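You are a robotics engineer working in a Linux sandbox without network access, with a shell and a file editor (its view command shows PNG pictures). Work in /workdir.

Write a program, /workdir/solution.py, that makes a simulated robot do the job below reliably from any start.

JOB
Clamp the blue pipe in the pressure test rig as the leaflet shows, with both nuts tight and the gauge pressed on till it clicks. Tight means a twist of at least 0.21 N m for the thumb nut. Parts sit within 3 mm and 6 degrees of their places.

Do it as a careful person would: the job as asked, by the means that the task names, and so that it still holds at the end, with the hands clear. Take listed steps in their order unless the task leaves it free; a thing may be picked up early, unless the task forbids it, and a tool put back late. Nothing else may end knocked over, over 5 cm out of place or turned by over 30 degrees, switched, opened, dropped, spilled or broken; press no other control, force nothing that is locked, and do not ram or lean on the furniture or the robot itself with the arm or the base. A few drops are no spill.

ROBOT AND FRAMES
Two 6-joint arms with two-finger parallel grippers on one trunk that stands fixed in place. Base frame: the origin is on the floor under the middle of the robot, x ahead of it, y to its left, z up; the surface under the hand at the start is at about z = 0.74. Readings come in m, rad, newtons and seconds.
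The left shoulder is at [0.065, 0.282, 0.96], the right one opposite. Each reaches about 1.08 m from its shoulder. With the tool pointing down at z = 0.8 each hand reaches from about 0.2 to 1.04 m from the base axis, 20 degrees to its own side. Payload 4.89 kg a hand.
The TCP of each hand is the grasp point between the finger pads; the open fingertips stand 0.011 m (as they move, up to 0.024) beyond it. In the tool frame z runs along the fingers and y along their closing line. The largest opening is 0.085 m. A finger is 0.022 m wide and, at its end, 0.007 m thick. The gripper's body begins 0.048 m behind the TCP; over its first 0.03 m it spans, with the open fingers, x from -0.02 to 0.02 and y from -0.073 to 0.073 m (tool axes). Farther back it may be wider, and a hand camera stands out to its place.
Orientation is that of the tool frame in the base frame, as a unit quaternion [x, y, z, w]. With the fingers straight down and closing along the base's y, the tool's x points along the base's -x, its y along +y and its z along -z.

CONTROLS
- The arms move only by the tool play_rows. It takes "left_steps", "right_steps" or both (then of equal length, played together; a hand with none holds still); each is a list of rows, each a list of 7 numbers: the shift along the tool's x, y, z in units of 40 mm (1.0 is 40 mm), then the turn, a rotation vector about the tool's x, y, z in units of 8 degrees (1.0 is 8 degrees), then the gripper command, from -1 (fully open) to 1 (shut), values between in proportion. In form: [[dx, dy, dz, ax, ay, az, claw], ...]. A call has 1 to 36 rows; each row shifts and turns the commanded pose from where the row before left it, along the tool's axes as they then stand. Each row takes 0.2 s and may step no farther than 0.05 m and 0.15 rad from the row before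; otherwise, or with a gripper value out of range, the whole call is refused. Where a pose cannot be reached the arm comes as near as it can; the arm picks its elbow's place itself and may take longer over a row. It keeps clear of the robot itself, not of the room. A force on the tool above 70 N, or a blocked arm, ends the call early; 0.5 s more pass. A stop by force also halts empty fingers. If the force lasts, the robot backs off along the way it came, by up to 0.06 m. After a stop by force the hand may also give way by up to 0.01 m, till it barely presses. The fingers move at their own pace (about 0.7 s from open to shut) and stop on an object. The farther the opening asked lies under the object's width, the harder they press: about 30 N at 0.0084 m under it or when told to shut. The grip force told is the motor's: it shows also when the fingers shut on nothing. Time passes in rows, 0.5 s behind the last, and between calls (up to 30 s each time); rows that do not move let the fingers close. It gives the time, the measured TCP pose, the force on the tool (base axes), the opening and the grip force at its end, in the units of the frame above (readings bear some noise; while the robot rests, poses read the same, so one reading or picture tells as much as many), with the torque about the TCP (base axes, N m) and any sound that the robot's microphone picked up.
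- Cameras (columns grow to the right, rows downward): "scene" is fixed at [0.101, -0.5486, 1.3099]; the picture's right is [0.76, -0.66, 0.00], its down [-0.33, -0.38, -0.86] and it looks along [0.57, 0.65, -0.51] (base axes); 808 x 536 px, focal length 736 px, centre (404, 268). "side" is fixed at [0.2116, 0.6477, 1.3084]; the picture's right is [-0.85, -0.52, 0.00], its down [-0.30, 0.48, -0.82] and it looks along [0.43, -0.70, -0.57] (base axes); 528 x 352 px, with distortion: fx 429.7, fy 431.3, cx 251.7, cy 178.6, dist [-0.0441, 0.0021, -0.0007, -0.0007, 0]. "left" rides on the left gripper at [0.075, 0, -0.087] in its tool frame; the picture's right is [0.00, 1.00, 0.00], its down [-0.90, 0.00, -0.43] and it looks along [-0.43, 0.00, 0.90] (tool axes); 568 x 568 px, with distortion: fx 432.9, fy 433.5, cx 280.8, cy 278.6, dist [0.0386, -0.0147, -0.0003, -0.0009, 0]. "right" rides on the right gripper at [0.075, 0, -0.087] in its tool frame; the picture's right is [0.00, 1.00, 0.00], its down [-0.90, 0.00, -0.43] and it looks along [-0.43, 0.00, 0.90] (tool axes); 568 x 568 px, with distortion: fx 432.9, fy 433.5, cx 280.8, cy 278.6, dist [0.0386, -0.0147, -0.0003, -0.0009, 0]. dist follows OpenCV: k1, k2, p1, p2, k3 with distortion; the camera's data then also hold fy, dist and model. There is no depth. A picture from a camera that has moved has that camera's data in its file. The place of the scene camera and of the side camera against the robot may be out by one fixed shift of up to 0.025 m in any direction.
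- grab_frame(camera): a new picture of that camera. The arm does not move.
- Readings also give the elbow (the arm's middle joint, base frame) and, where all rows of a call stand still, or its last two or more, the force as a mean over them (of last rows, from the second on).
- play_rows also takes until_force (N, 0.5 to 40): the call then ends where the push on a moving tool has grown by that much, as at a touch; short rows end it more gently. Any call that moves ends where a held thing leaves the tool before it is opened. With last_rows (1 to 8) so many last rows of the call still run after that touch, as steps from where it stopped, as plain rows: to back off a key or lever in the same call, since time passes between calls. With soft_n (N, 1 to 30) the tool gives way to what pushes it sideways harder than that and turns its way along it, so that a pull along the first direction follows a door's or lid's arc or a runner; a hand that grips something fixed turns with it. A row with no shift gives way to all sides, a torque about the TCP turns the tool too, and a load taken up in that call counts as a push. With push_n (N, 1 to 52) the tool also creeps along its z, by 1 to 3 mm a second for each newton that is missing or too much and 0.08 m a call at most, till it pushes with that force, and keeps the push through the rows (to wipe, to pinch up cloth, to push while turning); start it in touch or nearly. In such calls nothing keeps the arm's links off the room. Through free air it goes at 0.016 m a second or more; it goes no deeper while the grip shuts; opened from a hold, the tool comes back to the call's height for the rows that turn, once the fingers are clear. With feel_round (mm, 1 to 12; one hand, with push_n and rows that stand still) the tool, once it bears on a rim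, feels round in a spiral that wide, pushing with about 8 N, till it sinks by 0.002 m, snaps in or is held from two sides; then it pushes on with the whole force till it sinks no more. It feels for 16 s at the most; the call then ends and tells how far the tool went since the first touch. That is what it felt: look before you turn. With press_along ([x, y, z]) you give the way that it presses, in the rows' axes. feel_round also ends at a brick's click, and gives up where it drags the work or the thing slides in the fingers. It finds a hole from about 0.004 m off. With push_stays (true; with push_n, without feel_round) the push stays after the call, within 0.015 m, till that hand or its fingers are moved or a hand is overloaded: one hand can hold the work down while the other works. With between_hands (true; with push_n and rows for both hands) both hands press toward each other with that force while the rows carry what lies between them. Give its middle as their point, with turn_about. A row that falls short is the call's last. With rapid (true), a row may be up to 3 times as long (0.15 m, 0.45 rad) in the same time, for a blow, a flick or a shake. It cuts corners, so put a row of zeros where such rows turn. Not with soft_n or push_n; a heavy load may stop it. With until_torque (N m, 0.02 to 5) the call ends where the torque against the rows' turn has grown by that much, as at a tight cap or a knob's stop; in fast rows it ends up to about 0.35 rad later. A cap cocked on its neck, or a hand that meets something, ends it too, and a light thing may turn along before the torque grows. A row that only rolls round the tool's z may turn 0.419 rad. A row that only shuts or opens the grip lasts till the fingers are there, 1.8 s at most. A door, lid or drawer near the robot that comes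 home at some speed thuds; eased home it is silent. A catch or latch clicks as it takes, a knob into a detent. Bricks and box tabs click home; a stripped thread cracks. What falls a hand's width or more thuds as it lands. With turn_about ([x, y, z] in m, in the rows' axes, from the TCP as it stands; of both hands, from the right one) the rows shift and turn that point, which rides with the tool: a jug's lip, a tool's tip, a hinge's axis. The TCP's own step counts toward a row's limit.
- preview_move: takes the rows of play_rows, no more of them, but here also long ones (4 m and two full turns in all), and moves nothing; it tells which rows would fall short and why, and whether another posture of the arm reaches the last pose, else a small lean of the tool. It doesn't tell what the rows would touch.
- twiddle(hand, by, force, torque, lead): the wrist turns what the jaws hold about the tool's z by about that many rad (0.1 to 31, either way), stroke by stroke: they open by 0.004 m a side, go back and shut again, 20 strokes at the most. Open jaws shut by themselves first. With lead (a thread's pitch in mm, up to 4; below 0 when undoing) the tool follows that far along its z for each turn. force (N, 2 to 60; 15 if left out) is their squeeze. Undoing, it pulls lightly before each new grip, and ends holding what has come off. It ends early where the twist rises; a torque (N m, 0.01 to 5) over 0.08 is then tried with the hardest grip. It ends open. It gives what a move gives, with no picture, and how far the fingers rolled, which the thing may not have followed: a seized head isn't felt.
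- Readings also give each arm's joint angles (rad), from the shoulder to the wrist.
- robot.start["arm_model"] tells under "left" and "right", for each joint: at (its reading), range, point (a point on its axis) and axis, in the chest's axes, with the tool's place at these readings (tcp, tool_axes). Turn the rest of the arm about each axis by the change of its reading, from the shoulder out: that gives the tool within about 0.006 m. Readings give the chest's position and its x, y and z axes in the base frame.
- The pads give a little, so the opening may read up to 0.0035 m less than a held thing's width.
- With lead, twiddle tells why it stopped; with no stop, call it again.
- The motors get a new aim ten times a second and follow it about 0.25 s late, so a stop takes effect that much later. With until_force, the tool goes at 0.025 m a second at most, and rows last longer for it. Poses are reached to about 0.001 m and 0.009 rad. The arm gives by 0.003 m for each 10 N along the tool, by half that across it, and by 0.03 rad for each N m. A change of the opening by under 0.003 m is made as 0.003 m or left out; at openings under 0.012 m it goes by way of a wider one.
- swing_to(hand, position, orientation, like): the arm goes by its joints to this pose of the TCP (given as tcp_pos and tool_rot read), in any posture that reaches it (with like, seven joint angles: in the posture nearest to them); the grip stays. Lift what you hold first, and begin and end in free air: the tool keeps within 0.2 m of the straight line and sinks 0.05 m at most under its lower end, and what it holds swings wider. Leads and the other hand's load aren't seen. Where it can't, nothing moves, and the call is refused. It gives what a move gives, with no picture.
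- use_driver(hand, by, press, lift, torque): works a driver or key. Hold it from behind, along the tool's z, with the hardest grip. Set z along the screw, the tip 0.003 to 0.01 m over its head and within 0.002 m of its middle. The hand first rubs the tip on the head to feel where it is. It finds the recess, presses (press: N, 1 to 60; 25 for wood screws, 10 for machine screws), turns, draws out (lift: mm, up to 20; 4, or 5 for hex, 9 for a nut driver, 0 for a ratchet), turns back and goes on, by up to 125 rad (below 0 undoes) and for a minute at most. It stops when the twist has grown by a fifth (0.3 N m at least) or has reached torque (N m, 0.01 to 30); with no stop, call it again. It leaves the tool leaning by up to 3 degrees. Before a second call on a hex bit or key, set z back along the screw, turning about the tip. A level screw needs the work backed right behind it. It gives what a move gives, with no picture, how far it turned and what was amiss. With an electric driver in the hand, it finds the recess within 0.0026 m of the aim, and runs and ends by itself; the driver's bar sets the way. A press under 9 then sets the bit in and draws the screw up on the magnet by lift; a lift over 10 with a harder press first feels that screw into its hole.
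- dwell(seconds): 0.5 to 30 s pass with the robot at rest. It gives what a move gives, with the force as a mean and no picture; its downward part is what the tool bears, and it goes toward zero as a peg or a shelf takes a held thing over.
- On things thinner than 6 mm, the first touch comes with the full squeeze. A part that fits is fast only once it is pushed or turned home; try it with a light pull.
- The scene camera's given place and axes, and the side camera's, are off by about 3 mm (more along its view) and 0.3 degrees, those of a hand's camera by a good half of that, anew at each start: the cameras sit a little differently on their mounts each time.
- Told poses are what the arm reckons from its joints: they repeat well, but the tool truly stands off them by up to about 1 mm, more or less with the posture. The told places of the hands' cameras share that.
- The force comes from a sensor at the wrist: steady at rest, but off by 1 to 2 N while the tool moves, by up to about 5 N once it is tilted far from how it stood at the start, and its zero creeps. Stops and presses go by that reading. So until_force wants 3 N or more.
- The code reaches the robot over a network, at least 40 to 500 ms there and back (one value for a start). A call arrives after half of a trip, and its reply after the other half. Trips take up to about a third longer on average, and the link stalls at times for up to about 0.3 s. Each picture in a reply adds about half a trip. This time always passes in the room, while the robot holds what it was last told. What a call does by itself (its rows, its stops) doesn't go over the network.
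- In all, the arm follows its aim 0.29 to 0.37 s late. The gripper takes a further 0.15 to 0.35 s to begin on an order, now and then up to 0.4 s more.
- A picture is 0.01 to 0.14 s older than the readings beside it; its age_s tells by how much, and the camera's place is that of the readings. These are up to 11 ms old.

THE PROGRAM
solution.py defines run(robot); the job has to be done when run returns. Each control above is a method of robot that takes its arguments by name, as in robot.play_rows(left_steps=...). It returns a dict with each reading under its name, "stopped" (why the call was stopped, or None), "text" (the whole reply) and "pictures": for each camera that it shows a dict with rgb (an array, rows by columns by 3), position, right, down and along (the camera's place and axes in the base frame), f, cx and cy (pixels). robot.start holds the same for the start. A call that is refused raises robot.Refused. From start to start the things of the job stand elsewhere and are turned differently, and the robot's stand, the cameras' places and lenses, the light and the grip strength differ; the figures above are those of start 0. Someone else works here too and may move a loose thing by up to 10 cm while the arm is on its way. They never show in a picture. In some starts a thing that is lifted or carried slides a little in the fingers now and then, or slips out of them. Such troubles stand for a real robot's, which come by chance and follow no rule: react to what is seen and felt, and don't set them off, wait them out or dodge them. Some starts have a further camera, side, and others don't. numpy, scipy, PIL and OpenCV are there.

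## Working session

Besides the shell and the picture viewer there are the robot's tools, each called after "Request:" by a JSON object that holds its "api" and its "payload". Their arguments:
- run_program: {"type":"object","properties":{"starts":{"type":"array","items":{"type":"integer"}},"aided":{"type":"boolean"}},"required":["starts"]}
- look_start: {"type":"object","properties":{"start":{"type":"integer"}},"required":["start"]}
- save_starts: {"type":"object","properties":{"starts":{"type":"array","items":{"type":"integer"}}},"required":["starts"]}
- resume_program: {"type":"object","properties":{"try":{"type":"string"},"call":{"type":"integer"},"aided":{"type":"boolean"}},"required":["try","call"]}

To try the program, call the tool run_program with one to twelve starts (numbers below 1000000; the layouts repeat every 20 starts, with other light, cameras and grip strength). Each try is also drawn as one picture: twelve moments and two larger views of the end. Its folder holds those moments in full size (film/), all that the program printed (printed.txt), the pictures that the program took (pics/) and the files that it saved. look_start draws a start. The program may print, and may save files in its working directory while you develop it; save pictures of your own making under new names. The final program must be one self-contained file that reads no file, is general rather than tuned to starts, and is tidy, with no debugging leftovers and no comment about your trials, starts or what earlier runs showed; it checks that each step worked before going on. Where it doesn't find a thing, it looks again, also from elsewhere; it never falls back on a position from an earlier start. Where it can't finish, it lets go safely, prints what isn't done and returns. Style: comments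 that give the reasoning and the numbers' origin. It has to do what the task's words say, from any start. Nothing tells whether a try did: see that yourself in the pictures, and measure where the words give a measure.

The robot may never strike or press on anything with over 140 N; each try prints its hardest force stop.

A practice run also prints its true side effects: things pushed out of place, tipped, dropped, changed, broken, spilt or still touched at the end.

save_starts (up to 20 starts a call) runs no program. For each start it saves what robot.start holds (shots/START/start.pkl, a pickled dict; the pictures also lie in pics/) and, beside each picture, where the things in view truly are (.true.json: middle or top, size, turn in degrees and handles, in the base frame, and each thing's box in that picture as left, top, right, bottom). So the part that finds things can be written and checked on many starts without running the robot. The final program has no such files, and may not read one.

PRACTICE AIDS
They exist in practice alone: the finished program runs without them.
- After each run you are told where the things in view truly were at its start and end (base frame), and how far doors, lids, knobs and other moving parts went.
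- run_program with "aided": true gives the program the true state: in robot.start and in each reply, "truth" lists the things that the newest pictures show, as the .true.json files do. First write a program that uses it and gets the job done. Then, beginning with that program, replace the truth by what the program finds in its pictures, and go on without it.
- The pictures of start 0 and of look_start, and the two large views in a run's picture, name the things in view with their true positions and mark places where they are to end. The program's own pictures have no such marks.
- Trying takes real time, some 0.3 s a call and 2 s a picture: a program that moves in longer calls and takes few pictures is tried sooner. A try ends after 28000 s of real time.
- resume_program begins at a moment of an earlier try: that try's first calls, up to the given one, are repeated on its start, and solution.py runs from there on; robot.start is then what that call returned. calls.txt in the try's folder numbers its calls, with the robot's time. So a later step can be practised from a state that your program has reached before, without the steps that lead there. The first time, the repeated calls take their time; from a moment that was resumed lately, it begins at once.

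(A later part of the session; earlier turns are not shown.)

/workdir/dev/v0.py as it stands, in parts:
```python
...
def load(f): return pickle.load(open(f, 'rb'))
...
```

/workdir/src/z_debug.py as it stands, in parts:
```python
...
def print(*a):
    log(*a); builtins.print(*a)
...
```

```bash
cd /workdir && cat src/g_job.py
```

```text
# Parts that centre on the part before them, which has a millimetre of play itself, rather than on the rig.
HOSTS = {"plug": "pipe", "gauge": "plug"}
NUTS = {"nut 1": RODS[0], "nut 2": RODS[1]}
LEAD = 1.25  # mm a turn of the M8 rods
NUT_HOME = 160  # mm: the top of the bar
SNUG = 0.07  # N m: well over the thread's friction
# N m, round by round. 0.3 is about the most that the pads pass on; if they keep slipping, less is asked,
# but always more than the job's 0.21.
TIGHT = (0.3, 0.3, 0.28, 0.25, 0.25, 0.23)


class Job(Bench):
    def __init__(self, robot):
        super().__init__(robot)
        self.failed = []  # hands and poses in which a grip has come to nothing

    def seat(self, name, foot=None):
        """A part's pose in the rig, or over it with its foot at another height (mm)."""
        x, y = self.fitted[HOSTS[name]].frame[:2, 3] if name in HOSTS else (NUTS.get(name, 0) * MM, 0)
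        return self.things["base"].frame @ pose((x, y, (foot or PARTS[kind_of(name)].seated) * MM))

    def ranked(self, name, hands, grips, allowed):
        """The hands and grips that have room and have failed no more often than allowed, best first."""
        points, seat, back, scored = self.points(name), self.seat(name)[:3, 3], self.back, []
        for grip, hand in product(grips, hands):
            frame = grip.thing.frame @ grip.skew @ grip.hold
            failures = sum(by is hand and np.allclose(frame, other, atol=0.2) and apart(frame, other) < 0.03
                           for by, other in self.failed)
            if failures <= allowed and max(frame[0, 3], hand.wrist(frame)[0, 0]) < back:
                ease = 0.1 * min(self.reach(hand, seat), 0.05) + 0.003 * (hand is self.active)
                scored.append((merit(hand, frame, grip, points) + ease, hand, grip))
        return [entry[1:] for entry in sorted(scored, key=lambda entry: -entry[0]) if entry[0] > -np.inf]

    def plan(self, name):
        """A hand, a grip, and what they are good for: to "fit" the part, to "put" it down better, or to "drag" it."""
        thing, points = self.things[name], self.points(name)
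        reaching = [hand for hand in self.hands if self.reach(hand, self.seat(name)[:3, 3]) > 0]
        # A grip that has failed is tried again only when there is no other.
        for allowed in range(len(self.failed) + 1):
            for hand, grip in self.ranked(name, reaching, upright_grips(thing), allowed):
                return hand, grip, "fit"
            choices = self.ranked(name, self.hands, [*upright_grips(thing), *slanted_grips(thing)], allowed)
            if name == "ring" and thing.skin[:, 2].max() > TABLE + 0.025:
                choices = self.ranked(name, self.hands, wall_grips(thing), allowed) + choices
            for pitches, (hand, grip) in product(RESTS, choices):
                if resting(hand, grip, pitches, points) is not None:
                    return hand, grip, "put"
        # Only a part that is down by the plate can be dragged; a higher one hangs on the rig.
        if thing.skin[:, 2].min() < TABLE + 0.025:
            for hand, grip in self.ranked(name, self.hands, presses(thing), len(self.failed)):
                return hand, grip, "drag"
        raise Mishap(f"the {name} lies where no hand can take it")

    def drag(self, hand, name, grip):
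        """Bear on a part that leaves no room for a grip, and draw it 5 cm towards the open."""
        frame, points = grip.thing.frame @ grip.hold, self.points(name)
        tree, skin = cKDTree(points), grip.thing.skin

        def room(way):
            return sum(min(tree.query(skin + by)[0].min(), hand.clearance(shifted(frame, by), 0, points))
                       for by in np.outer((0.2, 0.5, 1), way))

        way = max((0.05 * pose(yaw=turn)[:3, 0] for turn in TURNS), key=room)
        self.use(hand)
        hand.grip(0)
        self.travel(hand, frame @ pose((0, 0, 0.03)))
        hand.move(frame @ pose((0, 0, -0.015)), step=0.003, until_force=4)
        # The fingertips have more friction than the table, so a light push is enough.
        hand.move(shifted(hand.aim, way), step=0.003, push_n=5, press_along=(UPRIGHT @ -hand.aim[2, :3]).tolist())
        self.things[name] = grip.thing.at(shifted(grip.thing.frame, way))

    def pick(self, hand, name, grip):
        """Take a part, making sure from just over it, and with the fingers round it, that it hasn't been moved."""
        def grasp(back=0.0):
            return self.things[name].frame @ grip.skew @ grip.hold @ pose((0, 0, back))

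        def check(limit):
            before, view, thing = grasp(), hand.look(), self.things[name]
            if thing.kind == "nut" and is_level(thing):
                seen = either_way_up(thing, [view], self.others(name))[0]
                if seen.frame[2, 2] * thing.frame[2, 2] < 0:
                    self.things[name] = seen
                    raise Mishap(f"{name} lies the other way up")
            if not self.confirm(name, view) or np.linalg.norm((grasp() - before)[:3, 3]) > limit:
                raise Mishap(f"the {name} is not where it was")

        self.use(hand)
        self.things[name] = grip.thing
        self.failed.append((hand, grasp()))  # till it has worked
        hand.grip(grip.opening)
        # The fingertips, up to 25 mm beyond the TCP, halt another 25 mm short of the part.
        standoff = carry(np.linalg.inv(grasp()), grip.thing.skin)[:, 2].max() + 0.05
        self.travel(hand, grasp(standoff))
        check(0.008)
        hand.go(hand.within_reach(grasp(standoff - 0.012)))
        hand.take_bearings()
        if not hand.move(grasp(), step=0.005, until_force=5):
            raise Mishap(f"the fingers met something on their way round the {name}")
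        check(0.004)
        if abs(hand.grip(grip.asked) - grip.width) > PAD_GIVE:
            hand.grip(grip.opening)
            raise Mishap(f"the fingers did not shut on the {name}")
        self.failed.pop()
        # The pads centre the part and square it; along them it stays as it was seen.
        frame = np.linalg.inv(grip.hold)
        frame[[0, 2], 3] = (np.linalg.inv(hand.measured()) @ self.things[name].frame @ grip.skew)[[0, 2], 3]
        hand.load, hand.load_width = self.things.pop(name).at(frame), grip.width
        hand.go(shifted(hand.aim, (0, 0, 0.02)))

    def follow_load(self, hand, view):
        """Whether the load shows in the fingers. If it has clearly slid, its new pose there is taken over."""
        held, others = hand.held(view.frame), self.others()
        found, score = in_fingers(held, view, others)
        slide = np.linalg.norm(found.skin - held.skin, axis=1).max()
        if slide > 1.5 * MM and score > max(SURE, judge(held, [view], others) + 0.15):
            hand.load = found.at(np.linalg.inv(view.frame) @ found.frame)
        return score > FAINT

    def check_load(self, hand):
        """A picture that shows the load in the fingers."""
        view = hand.look()
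        if not self.follow_load(hand, view):
            raise Mishap(f"the {hand.load.kind} has slipped")
        # The inner fingertip has to stop on the spigot's top, so the ring must stick out beyond it to go on.
        if hand.load.kind == "ring" and hand.load.frame[2, 3] > -fingertip(hand.load_width) - 2 * MM:
            raise Mishap("the ring has slid too far up the fingers")
        return view

    def release(self, hand, name, opening, frame):
        """Open the fingers, taking the part to be at this pose till a look says otherwise."""
        load, hand.load = hand.load, None
        self.things[name] = load.at(frame)
        hand.grip(opening)
        if name == "ring":  # rubber can cling to a finger and come up with it
            hand.go(shifted(hand.aim, (0, 0, 0.03)), step=0.01)
            if hand.grip(0) > PAD_GIVE:
                del self.things[name]
                hand.load = load

    def set_down(self, hand, name, grip):
        """Put the load on a free spot of the table, upright if the grip allows."""
        points = self.points()
        for rest in (resting(hand, grip, pitches, points) for pitches in RESTS):
            if rest is not None:
                self.travel(hand, shifted(rest @ grip.hold, (0, 0, 0.04)))
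                self.follow_load(hand, hand.look())
                # A part that has swung in the fingers is made level again, if the hand has room for that.
                level = shifted(rest @ np.linalg.inv(hand.load.frame), (0, 0, 0.015))
                if merit(hand, level, grip, points) > -np.inf:
                    hand.go(level)
                hand.move(at_height(hand.aim, TABLE + 0.015), step=0.003, until_force=4)
                self.release(hand, name, grip.opening, rest)
                if hand.load:
                    self.pry_ring_off(hand, rest)
                return

    def pry_ring_off(self, hand, rest):
        """Lean a clinging ring's far side on the table. At 0.3 rad it dips 13 mm, so it lands before the fingertips."""
        axis = np.cross((0, 0, 1), hand.held(hand.aim).middle - hand.aim[:3, 3])
        hand.grip(PARTS["ring"].opening * MM)
        hand.go(twisted(hand.aim, np.r_[0, 0, 0, 0.3 * axis / np.linalg.norm(axis)]))
        hand.move(at_height(hand.aim, TABLE + 0.015), step=0.003, until_force=5)
        self.release(hand, "ring", 0.04, rest)

    def unload(self, hand, name, grip):
        """Leave the hand empty, whatever has happened."""
        for attempt in range(4):
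            if not hand.load:
                return
            with suppress(Mishap):
                hand.grip(grip.asked)
                if not hand.holds():
                    print(f"The {name} fell out of the fingers.")
                    below, seat = pose((*hand.held(hand.aim).middle[:2], TABLE)), self.seat(name)
                    self.things[name], hand.load = hand.load.at(seat if apart(below, seat) < 0.01 else below), None
                elif attempt < 2:
                    self.set_down(hand, name, grip)
                else:  # it can't be carried anywhere: lower it on to whatever is under it
                    hand.move(at_height(hand.aim, TABLE), step=0.005, until_force=5)
                    self.release(hand, name, WIDEST, hand.held(hand.aim).frame)
        hand.load = None

    def sight_rig(self, view, name):
        """Measure the rig anew from right over it, so that the arm's own small errors cancel."""
        held = [view.hand.held(view.frame)] if view.hand.load else []
        others = self.others("base") + held
        base = fit(self.things["base"], [view], others, freedom((2, 2, 0), (0, 0, 2)), (8, 4, 3))
        if quality(base, view, others) < FAINT:
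            raise Mishap("the rig is not where it was")
        self.things["base"] = base
        if name in HOSTS:
            host, others = self.fitted[HOSTS[name]], self.others(HOSTS[name]) + held
            host = fit(host.at(base.frame @ host.frame), [view], others, freedom((0.3, 0.3, 0)), (3, 3))
            self.fitted[HOSTS[name]] = host.at(np.linalg.inv(base.frame) @ host.frame)

    def lower(self, hand, goal, force):
        """Go down to a pose till the push rises, giving way to side forces. Tells how far over it the hand stays."""
        zero = hand.force()
        for attempt in range(8):
            before = hand.measured()[2, 3]
            arrived = hand.move(at_height(hand.aim, goal[2, 3] - 0.006), step=0.002, until_force=force)
            now = hand.measured()[2, 3]
            if arrived or now - goal[2, 3] < 1.5 * MM or (attempt and before - now < 0.4 * MM):
                break
            # The arm gives 0.15 mm for each newton across the tool; a little more than that frees the part.
            side = (hand.force() - zero) * (1, 1, 0)
            hand.move(shifted(hand.aim, np.clip(0.2 * MM * side, -MM, MM)))
        return hand.measured()[2, 3] - goal[2, 3]

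    def put_on(self, hand, name, grip):
        """Bring the load down on to its seat and let it go."""
        part = PARTS[kind_of(name)]

        def tool(foot, turn):
            return self.seat(name, foot) @ pose(yaw=turn) @ np.linalg.inv(hand.load.frame)

        rods = self.things["base"].skin
        rods = rods[rods[:, 2] > TABLE + 0.05]
        # Rubber can cling to the inner finger; that has to go in far enough for the spigot to strip it off.
        opening = 0.04 if name == "ring" else grip.width + 0.014

        def ease(turn):
            frame = tool(part.released, turn)
            roll = abs(hand.roll(frame))
            return min(hand.clearance(frame, opening, rods), 0.008) - 0.001 * roll - (roll > MOST_ROLL)

        turn = max((0, np.pi) if name == "bar" else np.radians(np.arange(0, 360, 5)), key=ease)
        # A part that is caught stands a good 10 mm high; only the ring goes on by no more than 4 mm.
        slack = min(6, (part.entry - part.released) / 2) * MM
        for _ in range(3):
            # 25 mm over the rods and 30 mm on, the load hides neither the rig nor the seat from the camera.
            self.travel(hand, tool(205, turn) @ pose((0.03, 0, 0)))
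            self.sight_rig(self.check_load(hand), name)
            hand.go(hand.within_reach(tool(205, turn)))
            if part.entry < 170:
                hand.go(tool(part.entry + 22, turn), step=0.005, until_force=10)
            self.check_load(hand)
            hand.settle(tool(part.entry + 5, turn))
            left = self.lower(hand, tool(part.released, turn), part.push)
            if left > slack:
                self.check_load(hand)
                hand.move(hand.aim, rest=3, push_n=10, feel_round=3)
                left = self.lower(hand, tool(part.released, turn), part.push)
            if left < -4 * MM and grip.thing.kind == "nut":
                raise Mishap(f"{name} slides down the rod, so it is upside down")
            if left < slack:
                self.release(hand, name, opening, self.seat(name) @ pose(yaw=turn))
            if not hand.load:
                return
        raise Mishap(f"the {name} doesn't go on")

    def free_ring(self):
        """Help down a ring that has caught on the spigot. The hand works on the diagonals, where it passes the rods."""
        hand = self.hand_for(self.seat("ring")[:3, 3])

        def touch(height, opening, turn, force):
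            goal = self.seat("ring", height) @ pose((0, 0, fingertip(opening)), np.radians(turn))
            goal = min(goal, goal @ pose(yaw=np.pi), key=lambda frame: abs(hand.roll(frame)))
            self.travel(hand, at_height(goal, RIG_TOP + 0.05))
            hand.grip(opening)
            hand.settle(at_height(goal, TABLE + 0.09))
            hand.move(at_height(hand.aim, goal[2, 3] - 0.004), step=0.003, until_force=force)

        # First centre it from inside: opened to 23 mm on the spigot's top, the fingertips' corners just span that.
        for turn in (40, -40):
            touch(PARTS["ring"].entry, 0, turn, 4)
            hand.move(shifted(hand.aim, (0, 0, 1.5 * MM)))
            hand.grip(0.023)
            hand.grip(0)
        # Then push it flat: at 46 mm the fingertips stand on the middle of its wall.
        for turn in (40, -40):
            touch(PARTS["pipe"].seated, 0.046, turn, 10)
        self.things["ring"] = Thing("ring", self.seat("ring"))

    def handle(self, name):
        """One go at a part: on to the rig if it can be, else back on the table."""
        hand, grip, use = self.plan(name)
        if use == "drag":
            return self.drag(hand, name, grip)
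        try:
            self.pick(hand, name, grip)
            if use == "fit":
                self.put_on(hand, name, grip)
        finally:
            self.unload(hand, name, grip)

    def sits(self, name):
        """Look for a part and tell whether it is in its place. From then on it counts as part of the rig."""
        def in_place():
            offset = np.linalg.inv(self.seat(name)) @ self.things[name].frame
            turn = abs(wrap(yaw_of(offset), np.pi)) if name == "bar" else 0
            # The job's 3 mm and 6 degrees, with one more millimetre for what a look can be off by.
            return np.linalg.norm(offset[:3, 3]) < 0.004 and max(tilt_of(offset), turn) < np.radians(6)

        if self.fitted.pop(name, None):
            self.things[name] = Thing(kind_of(name), self.seat(name))
        self.need(name)
        if not in_place() and self.things[name].frame[2, 3] > TABLE + 0.015:
            self.need("base")  # the part is up in the rig, so maybe the two have shifted together
        if in_place():
            self.fitted[name] = self.things.pop(name).at(np.linalg.inv(self.things["base"].frame) @ self.seat(name))
        return name in self.fitted

    def fit_part(self, name):
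        """Bring a part into the rig. Standing it up may take three goes, and handing it over one more."""
        for _ in range(7):
            if self.sits(name):
                return
            if name == "ring" and apart(self.things[name].frame @ pose((0, 0, 5 * MM)), self.seat(name)) < 0.008:
                self.free_ring()
            else:
                self.handle(name)
        raise GiveUp(f"the {name} could not be brought into place")

    def turn_nut(self, name, most, torque):
        """Screw a nut down by up to `most` rad. Gives the angle and whether the torque was reached."""
        nut = self.fitted[name]
        hand = self.hand_for(self.seat(name)[:3, 3])
        self.sight_rig(self.look_down(hand, self.seat(name)[:3, 3]), name)
        hand.grip(0.045)
        goal = hand.facing(self.seat(name, nut.frame[2, 3] / MM + PARTS["nut"].grip)[:3, 3])
        hand.settle(shifted(goal, (0, 0, 0.02)))
        hand.go(at_height(hand.aim, goal[2, 3]), step=0.005, until_force=5)
        turned, reached = 0, False
        while not reached and turned < most - 0.5:
            angle, reached = hand.twiddle(by=min(most - turned, 31), force=15, torque=torque, lead=LEAD)
            turned += max(angle, 0.5 * (not reached))
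        nut.frame[2, 3] = max(NUT_HOME * MM, nut.frame[2, 3] - turned / (2 * np.pi) * LEAD * MM)
        return turned, reached

    def tighten_nuts(self):
        """Run both nuts down, then tighten them by turns, so that the bar stays level."""
        # The 7 mm of thread over the bar take 35 rad, and up to a turn more till the thread catches.
        self.turn_nut("nut 1", 34, SNUG)
        for name, most in [("nut 2", 55), ("nut 1", 21)]:
            if not self.turn_nut(name, most, SNUG)[1]:
                raise GiveUp(f"{name} doesn't come down on the bar")
        for torque in TIGHT:
            results = [self.turn_nut(name, 6, torque) for name in NUTS]
            if all(reached and turned < 1 for turned, reached in results):
                return
        raise GiveUp("the nuts don't come tight")

    def fit_gauge(self):
        """Set the gauge on the nipple and push it with the fingertips, 2 mm (some 7 N) at a time, till it clicks."""
        def clicked():
            return any("snap" in hand.heard for hand in self.hands)

        self.fit_part("gauge")
        opening = 0.036  # the fingertips then bear on the rim
        hand = self.hand_for(self.seat("gauge")[:3, 3])
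        top = hand.facing(self.seat("gauge")[:3, 3] + (0, 0, SHAPES["gauge"][-1].high + fingertip(opening)))
        self.travel(hand, shifted(top, (0, 0, 0.025)))
        hand.grip(opening)
        zero = hand.force()[2]
        hand.move(shifted(top, (0, 0, -0.006)), step=0.002, until_force=5)
        for _ in range(12):
            # No push fit needs more than 30 N.
            if clicked() or hand.read("force")[2] - zero > 38:
                break
            hand.move(shifted(hand.aim, (0, 0, -0.002)), rest=2)
        hand.go(shifted(top, (0, 0, 0.03)))
        if not clicked():
            raise Mishap("the gauge did not click")
        if not self.sits("gauge"):
            raise GiveUp("the gauge has clicked but doesn't sit in its place")

    def steps(self):
        """The leaflet's steps, in its order."""
        yield "find the parts", self.survey
        for name in ["ring", "pipe", "plug", "bar", "nut 1", "nut 2"]:
            yield f"fit the {name}", partial(self.fit_part, name)
        yield "tighten the nuts", self.tighten_nuts
        yield "press the gauge on", self.fit_gauge

    def persist(self, step):
        """Carry a step through its mishaps. After each, the rig may have been pushed, so it gets a look first."""
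        for attempt in range(10):
            try:
                if attempt and "base" in self.things:
                    self.need("base")
                return step()
            except Mishap as mishap:
                print(f"Trying again: {mishap}.")
        raise GiveUp("ten tries went wrong")


def run(robot):
    job = Job(robot)
    steps = list(job.steps())
    try:
        while steps:
            job.persist(steps[0][1])
            steps.pop(0)
        print("The pipe is clamped, both nuts are tight and the gauge has clicked on.")
    except Exception as trouble:  # whatever it was, the hand has put its load down by now
        print(f"Stopped: {trouble}. Not done: {', '.join(title for title, _ in steps)}.")
    for hand in job.hands:
        try:
            job.park(hand)
        except Mishap as mishap:
            print(f"Not parked: {mishap}.")
```

```bash
cd /workdir && cat src/z_debug.py | head -90; grep -n "FIND\|CONFIRM" runs/049_start86/log.txt | head -20 | cut -c1-200; sed -n '/^def best_of/,/^$/p;/^def find/,/^def [a-e,g-z]/p' src/c_vision.py
```

```text
# ---- development only ----
import pickle, sys, time, builtins, traceback
_LOGF, _N, JOB = [], [0], [None]
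def log(*a):
    if not _LOGF: _LOGF.append(open('log.txt', 'w'))
    builtins.print(*a, file=_LOGF[0], flush=True)
def print(*a):
    log(*a); builtins.print(*a)
def _stack(skip=2, n=3):
    f = sys._getframe(skip); names = []
    while f and len(names) < n:
        if not f.f_code.co_name.startswith(('_', '<')): names.append(f.f_code.co_name)
        f = f.f_back
    return '<'.join(names)
def _fmt(F): return f'{F[:3, 3].round(4)} yaw {np.degrees(yaw_of(F)):.0f} tilt {np.degrees(tilt_of(F)):.1f}'
def _patch(cls, name):
    def deco(fn):
        old = getattr(cls, name)
        setattr(cls, name, lambda self, *a, **k: fn(old, self, *a, **k))
    return deco
@_patch(Hand, '_call')
def _call(old, hd, control, **k):
    old(hd, control, **k); hand = hd; r = hand.reply; h = hand.side
    extra = [l[:110] for l in r['text'].split('\n') if not l.startswith(('t:', 'left_', 'right_', 'chest', 'left joints', 'right joints'))]
    _N.append(0)
    log(f"      #{len(_N) - 1} {r['t']:6.1f} {h[0]} {_stack()} {_fmt(hand.measured())} F {r[h+'_force']} Tz {r[h+'_wrist_torque'][2]} w {r[h+'_grip_width']} {r[h+'_finger_force']}", *extra)
@_patch(Hand, 'look')
def _look(old, hand):
    r = hand.robot.grab_frame(camera=hand.side); job = JOB[0]; n = _N[0]; _N[0] += 1; _N.append(0)
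    tag = _stack(2, 2).replace('<', '-')
    d = dict(n=n, tag=tag, side=hand.side, pic=r['pictures'][hand.side], truth=r.get('truth'), frame=hand.measured(), opening=hand.read('grip_width'),
             things={k: (t.kind, t.frame.copy()) for k, t in job.things.items()}, fitted={k: (t.kind, t.frame.copy()) for k, t in job.fitted.items()},
             load=hand.load and (hand.load.kind, hand.load.frame.copy()), mount=hand.mount.copy())
    pickle.dump(d, open(f's{n:03d}_{tag}.pkl', 'wb'))
    log(f'   picture {n} {tag}')
    return View(d['pic'], hand, d['frame'], d['opening'])
@_patch(Job, '__init__')
def _init(old, job, robot):
    old(job, robot); JOB[0] = job
_Q = [0]
_quality = quality
def quality(*a):
    _Q[0] = _quality(*a); return _Q[0]
_find = find
def find(kind, views, others, fallen=False):
    t0 = time.process_time(); all_ = list(_find(kind, views, others, fallen)); t, q = best_of(all_)
    log(f'  FIND {kind} q {q:.2f}', t and _fmt(t.frame), f'{time.process_time() - t0:.0f}s', len(all_)); return all_
_caught = caught
def caught(*a):
    t, q = _caught(*a); print(f'  CAUGHT {t.kind} q {q:.2f}', _fmt(t.frame)); return t, q
_in_fingers = in_fingers
def in_fingers(thing, view, others):
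    t, q = _in_fingers(thing, view, others); D = np.linalg.inv(view.frame)
    log(f'  HELD {thing.kind} q {q:.2f} was {_quality(thing, view, others):.2f}', (((D @ t.frame) - (D @ thing.frame))[:3, 3] / MM).round(1), f'{np.degrees(pitch_of(D @ t.frame) - pitch_of(D @ thing.frame)):.1f}'); return t, q
@_patch(Job, 'follow_load')
def _follow(old, job, hand, view):
    before = hand.load; r = old(job, hand, view)
    if hand.load is not before: print('  SLID', before.kind, ((hand.load.frame - before.frame)[:3, 3] / MM).round(1), round(np.degrees(pitch_of(hand.load.frame) - pitch_of(before.frame)), 1))
    return r
@_patch(Bench, 'confirm')
def _confirm(old, job, name, view):
    before = job.things[name]; r = old(job, name, view)
    log(f'  CONFIRM {name} {r} q {_Q[0]:.2f}', _fmt(job.things[name].frame), ((job.things[name].frame - before.frame)[:3, 3] / MM).round(1)); return r
@_patch(Job, 'sight_rig')
def _sight(old, job, view, name):
    before = job.seat(name); old(job, view, name)
    log(f'  SIGHT {name} q {_Q[0]:.2f}', ((job.seat(name) - before)[:3, 3] / MM).round(1), _fmt(job.seat(name)))
@_patch(Job, 'plan')
def _plan(old, job, name):
    hand, grip, direct = old(job, name); F = grip.thing.frame @ grip.skew @ grip.hold
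    (log if direct == 'fit' else print)(f'PLAN {name} {hand.side} direct {direct} thing tilt {np.degrees(tilt_of(grip.thing.frame)):.0f} hand {_fmt(F)} pitch {np.degrees(pitch_of(F)):.0f} opening {grip.opening:.3f} room {hand.clearance(F, grip.opening, job.points(name)):.3f} bonus {grip.bonus:.3f}')
    return hand, grip, direct
@_patch(Job, 'lower')
def _lower(old, job, hand, goal, force):
    r = old(job, hand, goal, force); (print if r > .002 else log)(f'  LOWER {hand.load.kind} left {r / MM:.1f}'); return r
@_patch(Job, 'turn_nut')
def _turn(old, job, name, most, torque):
    r = old(job, name, most, torque); log(f'  TURN {name} {torque} {r[0]:.1f} {r[1]}'); _T.append(f"{name[-1]}:{r[0]:.1f}{'!' if r[1] else ''}"); return r
_T = []
_run = run
def run(robot):
    try: _run(robot)
    except Exception: print(traceback.format_exc()[-700:])
    print('turns', *_T, f'cpu {time.process_time():.0f}')
17:  FIND base q 0.72 [ 0.4925 -0.3615  0.74  ] yaw -76 tilt 0.0 1s 7
18:  FIND leaflet q 0.65 [ 0.8759 -0.19    0.7839] yaw 2 tilt 60.0 1s 7
19:  FIND bar q 0.88 [ 0.6876 -0.1965  0.74  ] yaw 89 tilt 0.0 0s 1
20:  FIND pipe q 0.72 [0.5869 0.0785 0.74  ] yaw 97 tilt 0.0 0s 3
21:  FIND gauge q 0.75 [ 0.5704 -0.1818  0.74  ] yaw 58 tilt 0.0 3s 38
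22:  FIND holder q 0.80 [ 0.7096 -0.3615  0.74  ] yaw -74 tilt 0.0 1s 9
23:  FIND ring q 0.72 [0.6123 0.1844 0.74  ] yaw 114 tilt 0.0 1s 10
24:  FIND plug q 0.40 [0.7148 0.1012 0.74  ] yaw -40 tilt 0.0 2s 13
25:  FIND nut q 0.74 [ 0.77   -0.1603  0.74  ] yaw -27 tilt 0.0 1s 9
26:  FIND nut q 0.49 [ 0.7388 -0.095   0.74  ] yaw -134 tilt 0.0 0s 7
30:  CONFIRM ring True q 0.83 [0.6126 0.1842 0.74  ] yaw 118 tilt 0.0 [ 0.3 -0.2  0. ]
33:  CONFIRM ring True q 0.80 [0.6085 0.1847 0.74  ] yaw 115 tilt 0.0 [-4.1  0.6  0. ]
36:  CONFIRM ring True q 0.79 [0.6121 0.1795 0.74  ] yaw 110 tilt 0.0 [ 3.7 -5.2  0. ]
37:  FIND ring q 0.38 [0.6124 0.1842 0.74  ] yaw -146 tilt 0.0 1s 4
40:  FIND ring q 0.86 [0.6126 0.1843 0.74  ] yaw -1 tilt 0.0 0s 2
43:  FIND ring q 0.04 [1.0333 0.3188 0.74  ] yaw 151 tilt 0.0 1s 3
46:  FIND ring q 0.80 [0.6114 0.1831 0.74  ] yaw 1 tilt 0.0 1s 3
53:  FIND ring q 0.53 [ 0.3542 -0.177   0.7675] yaw -27 tilt 89.4 2s 9
60:  FIND ring q 0.79 [ 0.5561 -0.208   0.7651] yaw 119 tilt 68.4 2s 7
74:  FIND ring q 0.53 [0.7163 0.0998 0.74  ] yaw 17 tilt 0.0 1s 3
def best_of(entries):
    """Of (thing, quality) pairs, the best."""
    return max(entries, key=lambda entry: entry[1], default=(None, 0.0))

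def find(kind, views, others, fallen=False):
    """Matches for a kind of thing among all that the known things leave unexplained, each with its quality."""
    height = TABLE + (44 if kind == "leaflet" else MARKS[kind][1]) * MM
    tried = []
    for view in views:
        for pixel in view.patches(kind, others):
            ray = view.rays(pixel[None])[0]
            spot = view.eye + ray * (height - view.eye[2]) / ray[2]
            if not (0.15 < spot[0] < 1.1 and abs(spot[1]) < 0.68 and ray[2] < 0):  # off the table or out of reach
                continue
            if any(np.linalg.norm(spot - other) < max(0.4 * MARKS[kind][2], 6) * MM for other in tried):
                continue
            tried.append(spot)
            yield match(kind, view, pixel, showing(views, spot)[:3] or [view], others, fallen)


def caught(thing, views, others):
```

```bash
cd /workdir && cat src/a_geometry.py src/c_vision.py | head -420
```

```text
"""Clamp the blue pipe in the pressure test rig.

The leaflet's order: seal ring over the spigot, pipe on the ring, end plug in the pipe, clamp bar over the two rods,
a thumb nut on each rod and both tightened, and last the gauge pressed on to the plug's nipple till it clicks.

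The fits leave about a millimetre, far less than the fixed cameras can be out by, so only the hand cameras are used.
Every thing is a few cylinders and boxes. It is spotted by its colour and then measured by laying its edges on those
in the pictures. A part is looked at before it is taken, in the fingers, and in the rig; one that was moved, has slid
or has fallen is found again, stood up or handed over if need be, and fitted as before.

Lengths are in m and angles in rad, unless a comment or the factor MM says otherwise.
"""
from collections import namedtuple
from contextlib import suppress
from functools import partial
from itertools import product

import cv2
import numpy as np
from scipy.ndimage import map_coordinates
from scipy.signal import detrend
from scipy.spatial import cKDTree
from scipy.spatial.transform import Rotation

MM = 0.001
TABLE = 0.74  # the height of the surface under the hands, as the robot's data give it


class Mishap(Exception):
    """One attempt went wrong; after a new look another may do."""


class GiveUp(Exception):
    """The job can't be finished."""


def pose(at=(0, 0, 0), yaw=0.0, pitch=0.0):
    """A 4 x 4 pose: pitched about its y, then turned about the vertical."""
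    out = np.eye(4)
    out[:3, :3] = Rotation.from_euler("ZY", [yaw, pitch]).as_matrix()
    out[:3, 3] = at
    return out


def shifted(frame, by):
    """The pose moved along the base's axes."""
    return pose(by) @ frame


def at_height(frame, z):
    return shifted(frame, (0, 0, z - frame[2, 3]))


def carry(frame, points):
    """Points given in a frame, as seen from outside it."""
    return points @ frame[:3, :3].T + frame[:3, 3]


def yaw_of(frame):
    """Heading of a frame, read from its y axis, which pitching leaves level."""
    return np.arctan2(-frame[0, 1], frame[1, 1])


def pitch_of(frame):
    """Pitch of a frame whose y axis is level."""
    return np.arctan2(-frame[2, 0], frame[2, 2])


def wrap(angle, period=2 * np.pi):
    return (angle + period / 2) % period - period / 2


def apart(a, b):
    """Level distance between two poses."""
    return np.hypot(*(a[:2, 3] - b[:2, 3]))


def tilt_of(frame):
    return np.arccos(np.clip(frame[2, 2], -1, 1))


def twisted(frame, twist):
    """The pose shifted and turned about its own origin by six numbers in the outer axes."""
    out = shifted(frame, twist[:3])
    out[:3, :3] = Rotation.from_rotvec(twist[3:]).as_matrix() @ frame[:3, :3]
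    return out


# Each paint's hue as it reads in pictures whose table is made grey: (red - green, blue - green) over brightness.
HUES = {RED: (0.72, -0.03), BLUE: (-0.16, 0.27), BRASS: (0.21, -0.43)}
BORDER = 8  # pixels at a picture's rim, which undoing the distortion leaves blank or smeared


def ramp(value, low, high):
    """A soft threshold: 0 at `low`, 1 at `high`."""
    return np.clip((value - low) / (high - low), 0, 1)


def best_of(entries):
    """Of (thing, quality) pairs, the best."""
    return max(entries, key=lambda entry: entry[1], default=(None, 0.0))


class View:
    """A hand camera's picture, freed of distortion and sorted into colours."""

    def __init__(self, picture, hand, frame, opening):
        self.hand, self.frame, self.fingers = hand, frame, fingers(opening)
        self.focal = np.array([picture["f"], picture["fy"]])
        self.centre = np.array([picture["cx"], picture["cy"]])
        lens = np.vstack([np.c_[np.diag(self.focal), self.centre], (0, 0, 1)])
        rgb = cv2.undistort(picture["rgb"], lens, np.array(picture["dist"], float)).astype(np.float32)
        self.size = np.array(rgb.shape[1::-1])
        # Most bright, greyish pixels are table. Dividing by them takes out the light and the camera's colour cast.
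        pixels = rgb[::4, ::4].reshape(-1, 3)
        bright = pixels.max(axis=1)
        greyish = (np.ptp(pixels, axis=1) < 0.25 * bright) & (bright > 0.5 * np.percentile(bright, 90))
        self.rgb = cv2.GaussianBlur(rgb / np.median(pixels[greyish], axis=0), (0, 0), 0.8)
        bright = self.rgb.max(axis=2)
        hue = (self.rgb[..., [0, 2]] - self.rgb[..., [1]]) / (bright[..., None] + 0.1)
        # `looks` says from 0 to 1 whether a pixel has a colour; `tints` keeps the shades, so thin edges show in it.
        # The ramps lie about half way between the table (no hue, brightness 1) and the paint, rubber or dial.
        self.looks, self.tints = np.zeros((2, ANY + 1, *bright.shape), np.float32)
        for colour, (a, b) in HUES.items():
            share = (hue[..., 0] * a + hue[..., 1] * b) / (a * a + b * b)
            astray = abs(hue[..., 0] * b - hue[..., 1] * a) / (a * a + b * b)
            self.tints[colour] = share * ramp(astray, 0.4, 0.22)
            self.looks[colour] = ramp(self.tints[colour], 0.3, 0.6)
        neutral = ramp(np.hypot(hue[..., 0], hue[..., 1]), 0.2, 0.1)
        self.tints[WHITE] = np.log(bright + 0.1)
        self.tints[DARK] = -self.tints[WHITE]
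        self.looks[DARK] = neutral * ramp(bright, 0.55, 0.38)
        self.looks[WHITE] = neutral * ramp(bright, 0.6, 1.1)
        around = cv2.medianBlur(np.clip(100 * bright[::8, ::8], 0, 255).astype(np.uint8), 21)
        around = cv2.resize(around, bright.shape[::-1]) / 100
        self.looks[PLAIN] = (neutral - self.looks[DARK]) * ramp(bright / (around + 0.01), 1.25, 1.1)
        self.looks[METAL] = neutral - 0.5 * self.looks[DARK]

    @property
    def camera(self):
        return self.frame @ self.hand.mount

    @property
    def eye(self):
        return self.camera[:3, 3]

    def project(self, points):
        """Pixels and depths of points in the base frame."""
        local = carry(np.linalg.inv(self.camera), points)
        return local[..., :2] / np.maximum(local[..., 2:], 0.01) * self.focal + self.centre, local[..., 2]

    def rays(self, pixels):
        return np.c_[(pixels - self.centre) / self.focal, np.ones(len(pixels))] @ self.camera[:3, :3].T

    def inside(self, pixels):
        return np.all((pixels >= BORDER) & (pixels < self.size - BORDER), axis=-1)

    def expect(self, things, pixels):
        """Depth and colour that the fingers and these things should give at these pixels."""
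        rays = self.rays(pixels)
        depth, colour = cast(self.fingers, self.frame[None], self.eye, rays)
        for thing in things:
            reach, paint = cast(thing.solids, thing.frame[None], self.eye, rays)
            depth, colour = np.minimum(reach, depth), np.where(reach < depth, paint, colour)
        return depth[0], colour[0]

    def window(self, middle, radius, count):
        """A grid of about count x count pixels over a ball, set askew so that no straight edge falls between rows."""
        pixel, depth = self.project(middle)
        steps = np.linspace(-1, 1, count)
        grid = np.stack(np.meshgrid(steps, steps), axis=2).reshape(-1, 2) @ pose(yaw=0.3)[:2, :2]
        grid = grid[np.hypot(*grid.T) < 1]
        pixels = np.rint(pixel + grid * self.focal * 1.2 * radius / max(depth, radius)).astype(int)
        return pixels[self.inside(pixels)]

    def patches(self, kind, others):
        """Middles of the patches of this kind's colour that the known things don't account for."""
        colours, _, radius = MARKS[kind]
        mask = self.looks[colours, ::2, ::2].max(axis=0) - self.looks[PLAIN, ::2, ::2] > 0.4
        mask = cv2.morphologyEx(mask.astype(np.uint8), cv2.MORPH_OPEN, np.ones((2, 2)))
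        pixels = 2 * np.argwhere(mask)[:, ::-1]
        known = np.zeros_like(mask)
        known[mask > 0] = np.isin(self.expect(others, pixels)[1], [*colours, ANY]) | ~self.inside(pixels)
        mask[cv2.dilate(known, np.ones((5, 5))) > 0] = 0
        _, _, stats, middles = cv2.connectedComponentsWithStats(mask)
        depths = (TABLE - self.eye[2]) / np.minimum(self.rays(2 * middles[1:])[:, 2], -0.2)
        sizes = 4 * stats[1:, cv2.CC_STAT_AREA] * (depths / self.focal[0]) ** 2 / (np.pi * (radius * MM) ** 2)
        # Most of a patch may be hidden, and one that is high up looks far bigger than it is.
        return [2 * middle for middle, size in zip(middles[1:], sizes) if 0.12 < size < 12]

    def edges(self, thing, others, span):
        """Pair points on the thing's visible edges with the picture's edges up to `span` pixels to either side.

        Gives the points, the edges' normals in the picture, the pixels found and how sure each is."""
        pitch = max(1.5 * MM, 6 * np.linalg.norm(thing.frame[:3, 3] - self.eye) / self.focal[0])
        eye = carry(np.linalg.inv(thing.frame), self.eye)
        local, ways = (np.vstack(part) for part in zip(*(solid.outline(eye, pitch) for solid in thing.solids)))
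        pixels, depth = self.project(carry(thing.frame, local))
        normals = (self.project(carry(thing.frame, local + 0.1 * MM * ways))[0] - pixels)[:, ::-1] * (1, -1)
        normals /= np.linalg.norm(normals, axis=1, keepdims=True) + 1e-9
        sides = [self.expect([thing, *others], pixels + sign * normals) for sign in (-1, 1)]
        # A surface that tells nothing, like the leaflet's print, still does as a background well behind the edge.
        (depth_a, colour_a), (depth_b, colour_b) = [
            (reach, np.where((colour == ANY) & (reach > depth + 0.015), PLAIN, colour)) for reach, colour in sides]
        keep = (self.inside(pixels) & (depth > 0.03) & (np.maximum(depth_a, depth_b) > depth - 1.5 * MM)
                & (colour_a != colour_b) & (colour_a != ANY) & (colour_b != ANY))
        # The edge is told by the nearer side's colour, unless that is bare metal.
        by_a = np.where(depth_a < depth_b, ~np.isin(colour_a, (METAL, PLAIN)), np.isin(colour_b, (METAL, PLAIN)))
        telling = np.where(by_a, colour_a, colour_b)
        normals = np.where(by_a[:, None], normals, -normals)[keep]
        local, pixels, telling = local[keep], pixels[keep], telling[keep]
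        # Across the edge, take the steepest step at which that colour ends, rather a near one than a far one.
        steps = np.arange(-span - 2, span + 2.1, 0.5)
        x, y = np.moveaxis(pixels[:, None] + steps[:, None] * normals[:, None], 2, 0)
        rgb = np.stack([map_coordinates(self.rgb[..., k], [y, x], order=1, mode="nearest") for k in range(3)], axis=2)
        tint = map_coordinates(self.tints, [telling[:, None] + 0 * x, y, x], order=1, mode="nearest")
        slope = np.linalg.norm(rgb[:, 5:-3] - rgb[:, 3:-5], axis=2)
        ends = ramp(np.maximum(tint[:, :-8], tint[:, 2:-6]) - np.minimum(tint[:, 6:-2], tint[:, 8:]), 0.08, 0.35)
        ends[np.isin(telling, (METAL, PLAIN))] = 0.7
        steps = steps[4:-4]
        peak = (slope[:, 1:-1] >= slope[:, :-2]) & (slope[:, 1:-1] > slope[:, 2:])
        best = 1 + np.argmax(peak * (slope * ends / (1 + (steps / span) ** 2))[:, 1:-1], axis=1)
        rows = np.arange(len(best))
        before, top, after = (slope[rows, best + k] for k in (-1, 0, 1))
        vertex = 0.25 * (before - after) / np.minimum(before - 2 * top + after, -1e-6)  # of a parabola through these
        offset = steps[best] + np.clip(vertex, -0.25, 0.25)
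        sure = peak[rows, best - 1] * ends[rows, best] * ramp(top, 0.01, 0.04)  # grain alone makes steps of 0.01
        return local, normals, pixels + offset[:, None] * normals, sure


def freedom(shift=(0, 0, 0), turn=(0, 0, 0), axes=np.eye(3)):
    """How far a fit may shift (mm) and turn (degrees) a pose along these axes: one twist to a column."""
    return np.kron(np.eye(2), axes) * np.r_[np.multiply(shift, MM), np.radians(turn)]


ON_TABLE = freedom((10, 10, 0), (0, 0, 10))
FIXED = freedom()


def fit(thing, views, others, free=ON_TABLE, spans=(8, 4, 3), mounting=FIXED):
    """Move a thing till its edges lie on the pictures' edges, looking for them within ever fewer pixels.

    This is least squares in which far misses count less and less. The camera's mount is fitted along with the
    thing, as far as `mounting` lets it shift and turn about the TCP."""
    hand, start, mount = views[0].hand, thing.frame, views[0].hand.mount
    amounts = np.zeros(12)
    for span in spans:
        pairs = [view.edges(thing, others, span) for view in views]
        sure = np.concatenate([pair[3] for pair in pairs])
        if len(sure) < 6:
            break
        for softness in np.geomspace(span / 2, max(0.7, span / 5), 4):
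            misses, slopes = [], []
            for view, (local, normals, found, _) in zip(views, pairs):
                points = carry(thing.frame, local)
                pixels, depth = view.project(points)
                misses.append(np.sum((found - pixels) * normals, axis=1))
                pull = np.c_[normals * view.focal, -np.sum(normals * (pixels - view.centre), axis=1)] / depth[:, None]
                pull = pull @ view.camera[:3, :3].T
                axes = view.frame[:3, :3]
                slopes.append(np.c_[np.c_[pull, np.cross(points - thing.frame[:3, 3], pull)] @ free,
                                    -np.c_[pull @ axes, np.cross(points - view.frame[:3, 3], pull) @ axes] @ mounting])
            miss, slope = np.concatenate(misses), np.vstack(slopes)
            weight = sure / (1 + (miss / softness) ** 2) ** 2
            amounts += np.linalg.solve(slope.T * weight @ slope + np.eye(12), slope.T @ (weight * miss) - amounts)
            thing = thing.at(twisted(start, free @ amounts[:6]))
            hand.mount = twisted(np.eye(4), mounting @ amounts[6:]) @ mount
    return thing


def bounds(thing):
    """Middle and radius of a ball round the thing's coloured solids."""
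    _, height, radius = MARKS[thing.kind]
    return carry(thing.frame, np.array([0, 0, height * MM])), max(1.7 * radius, 20 if thing.kind == "nut" else 40) * MM


def quality(thing, view, others):
    """From 0 to 1: the share of the thing's edges that show, times the share of its paint that does."""
    local, normals, found, sure = view.edges(thing, others, 3)
    pixels, depth = view.project(carry(thing.frame, local))
    # An edge may miss by the blur (0.8 pixels) and by what the shapes leave out (0.4 mm).
    edges = (sure > 0.3) & (np.linalg.norm(found - pixels, axis=1) < 0.8 + 0.4 * MM * view.focal[0] / depth)
    pixels = view.window(*bounds(thing), 70)
    depth, colour = cast(thing.solids, thing.frame[None], view.eye, view.rays(pixels))
    own = (depth[0] < view.expect(others, pixels)[0]) & np.isin(colour[0], MARKS[thing.kind][0])
    paint = view.looks[colour[0], pixels[:, 1], pixels[:, 0]][own]
    return edges.sum() / (len(edges) + 4) * paint.sum() / (len(paint) + 4)


def search(kind, view, pixel, views, others, fallen):
    """Poses in which a thing, spotted at this pixel, best accounts for the colours round it. Best first.

    Random poses are scored, and the best tenth is scattered again, ever more finely. A fallen thing may lie
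    any way up, on the table or on what is known behind the pixel."""
    random = np.random.default_rng(0)
    count = 400 if fallen else 60
    mark = np.array([0, 0, MARKS[kind][1] * MM])
    ray = view.rays(pixel[None])[0]
    turns = Rotation.from_euler("ZY", np.c_[random.uniform(-np.pi, np.pi, count), np.zeros(count)])
    if kind == "leaflet":
        turns = Rotation.from_euler("ZY", np.c_[random.normal(0, 0.2, count), np.full(count, -np.pi / 3)])
    grounds = np.full(count, TABLE)
    if fallen:
        turns = Rotation.from_euler("ZY", np.c_[random.uniform(-np.pi, np.pi, count), random.uniform(0, np.pi, count)])
        turns = turns * Rotation.from_euler("Z", random.uniform(-np.pi, np.pi, (count, 1)))
        behind = view.expect(others, pixel[None])[0][0]
        grounds[::2] = max(TABLE, view.eye[2] + behind * ray[2])

    def lowest(turns):
        return (turns.as_matrix()[:, 2] @ SKINS[kind].T).min(axis=1)

    heights = grounds + turns.apply(mark)[:, 2] - lowest(turns)
    marks = view.eye + np.outer((heights - view.eye[2]) / ray[2], ray)
    radius = bounds(Thing(kind, pose()))[1]
    samples = []
    for other in views:
        pixels = other.window(marks.mean(axis=0), 1.3 * radius + np.ptp(marks[:, 2]) / 3, 46)
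        depth, colour = other.expect(others, pixels)
        looks = other.looks[:, pixels[:, 1], pixels[:, 0]]
        gain = (looks - looks[colour, np.arange(len(pixels))]) * (colour != ANY)
        gain[ANY] = 0
        samples.append((other.eye, other.rays(pixels), depth, gain))
    for spread in np.geomspace(0.3, 0.03, 7 if fallen else 5):
        fresh = np.arange(count)[:, None] >= count // 10
        marks = marks + random.normal(0, spread * MARKS[kind][2] * MM, (count, 3)) * fresh
        turns = Rotation.from_rotvec(random.normal(0, spread, (count, 3)) * (fallen, fallen, 1) * fresh) * turns
        frames = np.tile(np.eye(4), (count, 1, 1))
        frames[:, :3, :3] = turns.as_matrix()
        frames[:, :3, 3] = np.c_[(marks - turns.apply(mark))[:, :2], grounds - lowest(turns)]
        scores = np.zeros(count)
        for eye, rays, depth, gain in samples:
            reach, colour = cast(SHAPES[kind], frames, eye, rays)
            scores += np.sum(gain[colour, np.arange(len(rays))] * (reach < depth), axis=1)
        order = np.argsort(-scores)
        kept = np.tile(order[:count // 10], 10)
        marks, turns, grounds = marks[kept], turns[kept], grounds[kept]
    return frames[order]


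def showing(views, point):
    """The views that show a point past the fingers, those that have it nearest their free middle first."""
    ranked = []
    for view in views:
        pixel, depth = view.project(point)
        if depth > 0.05 and view.inside(pixel) and np.isinf(view.expect([], pixel[None])[0][0]):
            ranked.append((depth * (1 + np.linalg.norm(pixel / view.size - (0.5, 0.35))), view))
    return [view for _, view in sorted(ranked, key=lambda entry: entry[0])]


def is_level(thing):
    return abs(thing.frame[2, 2]) > 0.9999


def levelled(thing, flipped, ground):
    """The thing about its middle turned upright, or upside down, and set on the table."""
    upright = thing.at(pose((*thing.middle[:2], ground), np.arctan2(thing.frame[1, 0], thing.frame[0, 0])))
    return upright.turned_over() if flipped else upright


def ground_under(thing, others):
    """Height of the table or of the known thing that lies under this one's middle."""
    down = np.array([[0, 0.01, -1]])  # a cylinder can't be met by a ray exactly along its axis
    drops = [cast(other.solids, other.frame[None], thing.middle, down)[0].item() for other in others]
    return max([TABLE] + [thing.middle[2] - drop for drop in drops if drop > 0])


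def judge(thing, views, others):
    """Quality of a match over the views that frame the thing, each allowed the little by which the arm is off."""
    skin = thing.skin
    skin = skin[np.linalg.norm(skin - bounds(thing)[0], axis=1) < 1.1 * bounds(thing)[1]]
    framed = np.array([ramp(view.inside(view.project(skin)[0]).mean(), 0.3, 0.8) for view in views])
    qualities = [quality(fit(thing, [view], others, freedom((0.3, 0.3, 0.3)), (3,)), view, others) for view in views]
    return framed @ qualities / max(1, framed.sum())


def collar_up(nut, view):
    """Whether a nut that was fitted upright is upside down: its outline is the same, but its top is no even face.

    Along a radius, grain makes the brightness waver by 1 or 2 %. The collar makes it 4 % from 0.33 m and 11 % from
    0.15 m, so the limit is half of that, by distance."""
    radii = np.arange(5.5, 12, 0.5)
    angles = np.radians(np.arange(0, 360, 6))[:, None]
    face = np.stack(np.broadcast_arrays(radii * np.cos(angles), radii * np.sin(angles), 14.5), axis=2) * MM
    x, y = np.moveaxis(view.project(carry(nut.frame, face))[0], 2, 0)
    bright = map_coordinates(view.rgb.sum(axis=2), [y, x], order=1, mode="nearest")
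    bright = bright.reshape(12, 5, -1).mean(axis=1)
    wavering = detrend(np.log(bright + 0.01)).std(axis=1)
    return np.median(wavering) * np.linalg.norm(nut.middle - view.eye) > 0.007


def either_way_up(thing, views, others):
    """A level thing fitted upright or upside down, whichever suits, and its quality."""
    ground = thing.skin[:, 2].min()
    levels = [fit(levelled(thing, flipped, ground), views, others, spans=(12, 6, 3, 3))
              for flipped in ((False,) if thing.kind in TWO_WAY else (False, True))]
    if thing.kind == "nut":
        levels = [levels[round(np.mean([collar_up(levels[0], view) for view in views]))]]
    return best_of((level, judge(level, views, others)) for level in levels)


def match(kind, view, pixel, views, others, fallen):
    """The best pose of a thing spotted at a pixel, and its quality."""
    frames = search(kind, view, pixel, views[:2], others, fallen)
    if not fallen:
        thing = fit(Thing(kind, frames[0]), views, others, spans=(6, 3))
        return thing, judge(thing, views, others)
    distinct = []
    for frame in frames[:100]:
        if len(distinct) < 4 and all(frame[:3, 2] @ other[:3, 2] < 0.9 for other in distinct):
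            distinct.append(frame)
    tilted = [fit(Thing(kind, frame), views, others, freedom((5, 5, 1), (8, 8, 8)), (8, 5, 3)) for frame in distinct]
    thing, score = best_of((thing, judge(thing, views, others)) for thing in tilted)
    grounds = {round(carry(frames[0], SKINS[kind])[:, 2].min(), 3), round(ground_under(thing, others), 3)}
    level, level_score = best_of(either_way_up(levelled(thing, False, ground), views, others) for ground in grounds)
    # Any dark streak looks like a ring seen edge on; but a ring that isn't flat or on its rim leans on something.
    if kind == "ring" and abs(thing.frame[2, 2]) > 0.15:
        if cKDTree(skin_of(others)).query(thing.skin)[0].min() > 0.012:
            return level, level_score
    # A free pose always fits a little better than a level one, the more so the less it differs from it.
    if level_score > score - (0.3 if abs(thing.frame[2, 2]) > 0.985 else 0.12):
```

```bash
cd /workdir && ls runs/049_start86 | head -30; python3 - <<'E'
import pickle,glob,numpy as np
from scipy.spatial.transform import Rotation as R
for run in sorted(glob.glob('runs/049_start*')):
    out={}
    for f in sorted(glob.glob(run+'/s0*_*.pkl')):
        d=pickle.load(open(f,'rb'))
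        m=d['mount']
        key=tuple(np.round(m[:3,3]*1000,1))+tuple(np.round(np.degrees(R.from_matrix(m[:3,:3]).as_rotvec()),2)) if m.shape==(4,4) else tuple(np.round(m*1000,1))
        out.setdefault(d['side'],[])
        if key not in out[d['side']]: out[d['side']].append(key)
    print(run)
    for k,v in out.items(): print('  ',k,[tuple(float(x) for x in e) for e in v[1:]])
E
```

```text
calls.txt
film
film.png
log.txt
pics
printed.txt
s000_look_down-survey.pkl
s001_look_down-survey.pkl
s002_look_down-survey.pkl
s003_survey-persist.pkl
s004_look_down-survey.pkl
s005_look_down-survey.pkl
s006_look_down-survey.pkl
s007_survey-persist.pkl
s008_look_down-locate.pkl
s009_look_down-locate.pkl
s010_look_down-locate.pkl
s011_look_down-locate.pkl
s012_look_down-locate.pkl
s013_look_down-locate.pkl
s014_look_down-locate.pkl
s015_look_down-locate.pkl
s016_look_down-locate.pkl
s017_look_down-locate.pkl
s018_look_down-locate.pkl
s019_look_down-locate.pkl
s020_look_down-use.pkl
s021_look_down-use.pkl
s022_look_down-use.pkl
s023_look_down-locate.pkl
runs/049_start81
   left [(-77.6, -0.3, 90.0, 113.14, 113.14, 25.6), (-77.5, -0.5, 90.1, 113.27, 113.22, 25.67)]
   right [(-75.5, -0.2, 87.1, 113.14, 113.14, 25.6), (-75.4, -0.3, 87.1, 113.23, 113.18, 25.64)]
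runs/049_start82
   left [(-75.9, 2.3, 89.8, 113.14, 113.14, 25.6), (-75.9, 1.9, 89.8, 113.3, 113.18, 25.89)]
   right [(-74.7, 2.3, 90.0, 113.14, 113.14, 25.6), (-74.8, 2.1, 89.9, 113.19, 113.13, 25.8)]
runs/049_start83
   left [(-72.5, -1.4, 87.2, 113.14, 113.14, 25.6), (-72.6, -1.6, 87.1, 113.17, 113.12, 25.79)]
   right [(-74.6, 1.3, 87.5, 113.14, 113.14, 25.6), (-74.5, 1.1, 87.6, 113.26, 113.22, 25.63)]
runs/049_start84
   left [(-75.8, 0.9, 86.6, 113.14, 113.14, 25.6), (-75.8, 0.8, 86.6, 113.16, 113.15, 25.66)]
   right [(-73.7, -0.0, 86.6, 113.14, 113.14, 25.6), (-73.7, -0.0, 86.6, 113.13, 113.14, 25.64)]
runs/049_start85
   left [(-74.6, -0.3, 86.1, 113.14, 113.14, 25.6), (-74.3, -0.4, 86.4, 113.27, 113.25, 25.48)]
   right []
runs/049_start86
   left [(-75.0, 0.2, 86.0, 113.14, 113.14, 25.6)]
   right [(-73.9, 0.0, 86.8, 113.14, 113.14, 25.6), (-74.0, -0.2, 86.7, 113.21, 113.13, 25.84)]
runs/049_start87
   left [(-73.6, 0.9, 87.9, 113.14, 113.14, 25.6), (-73.7, 0.6, 87.8, 113.23, 113.13, 25.92)]
   right []
runs/049_start89
   left [(-73.5, 0.6, 85.8, 113.14, 113.14, 25.6), (-73.2, 0.4, 86.0, 113.33, 113.25, 25.64)]
   right [(-74.9, 0.0, 87.1, 113.14, 113.14, 25.6), (-75.0, 0.1, 87.1, 113.06, 113.1, 25.58)]
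runs/049_start90
   left [(-76.3, -0.5, 90.0, 113.14, 113.14, 25.6), (-75.8, -0.6, 90.4, 113.38, 113.35, 25.38)]
   right [(-75.8, 1.5, 86.9, 113.14, 113.14, 25.6), (-75.8, 1.7, 86.9, 113.06, 113.12, 25.46)]
runs/049_start91
   left [(-73.5, -0.9, 85.5, 113.14, 113.14, 25.6), (-73.5, -0.9, 85.5, 113.15, 113.14, 25.62)]
   right [(-76.4, -1.0, 87.5, 113.14, 113.14, 25.6), (-76.5, -1.1, 87.4, 113.14, 113.11, 25.71)]
runs/049_start92
   left [(-74.8, -0.8, 87.0, 113.14, 113.14, 25.6), (-74.6, -0.8, 87.1, 113.21, 113.2, 25.53)]
   right [(-73.8, -3.1, 83.1, 113.14, 113.14, 25.6), (-73.8, -3.2, 83.1, 113.2, 113.15, 25.69)]
runs/049_start95
   left [(-77.4, -0.3, 90.8, 113.14, 113.14, 25.6), (-77.1, -0.4, 91.0, 113.26, 113.25, 25.45)]
   right [(-74.0, 0.4, 83.9, 113.14, 113.14, 25.6), (-73.4, 0.4, 84.3, 113.37, 113.38, 25.27)]
```

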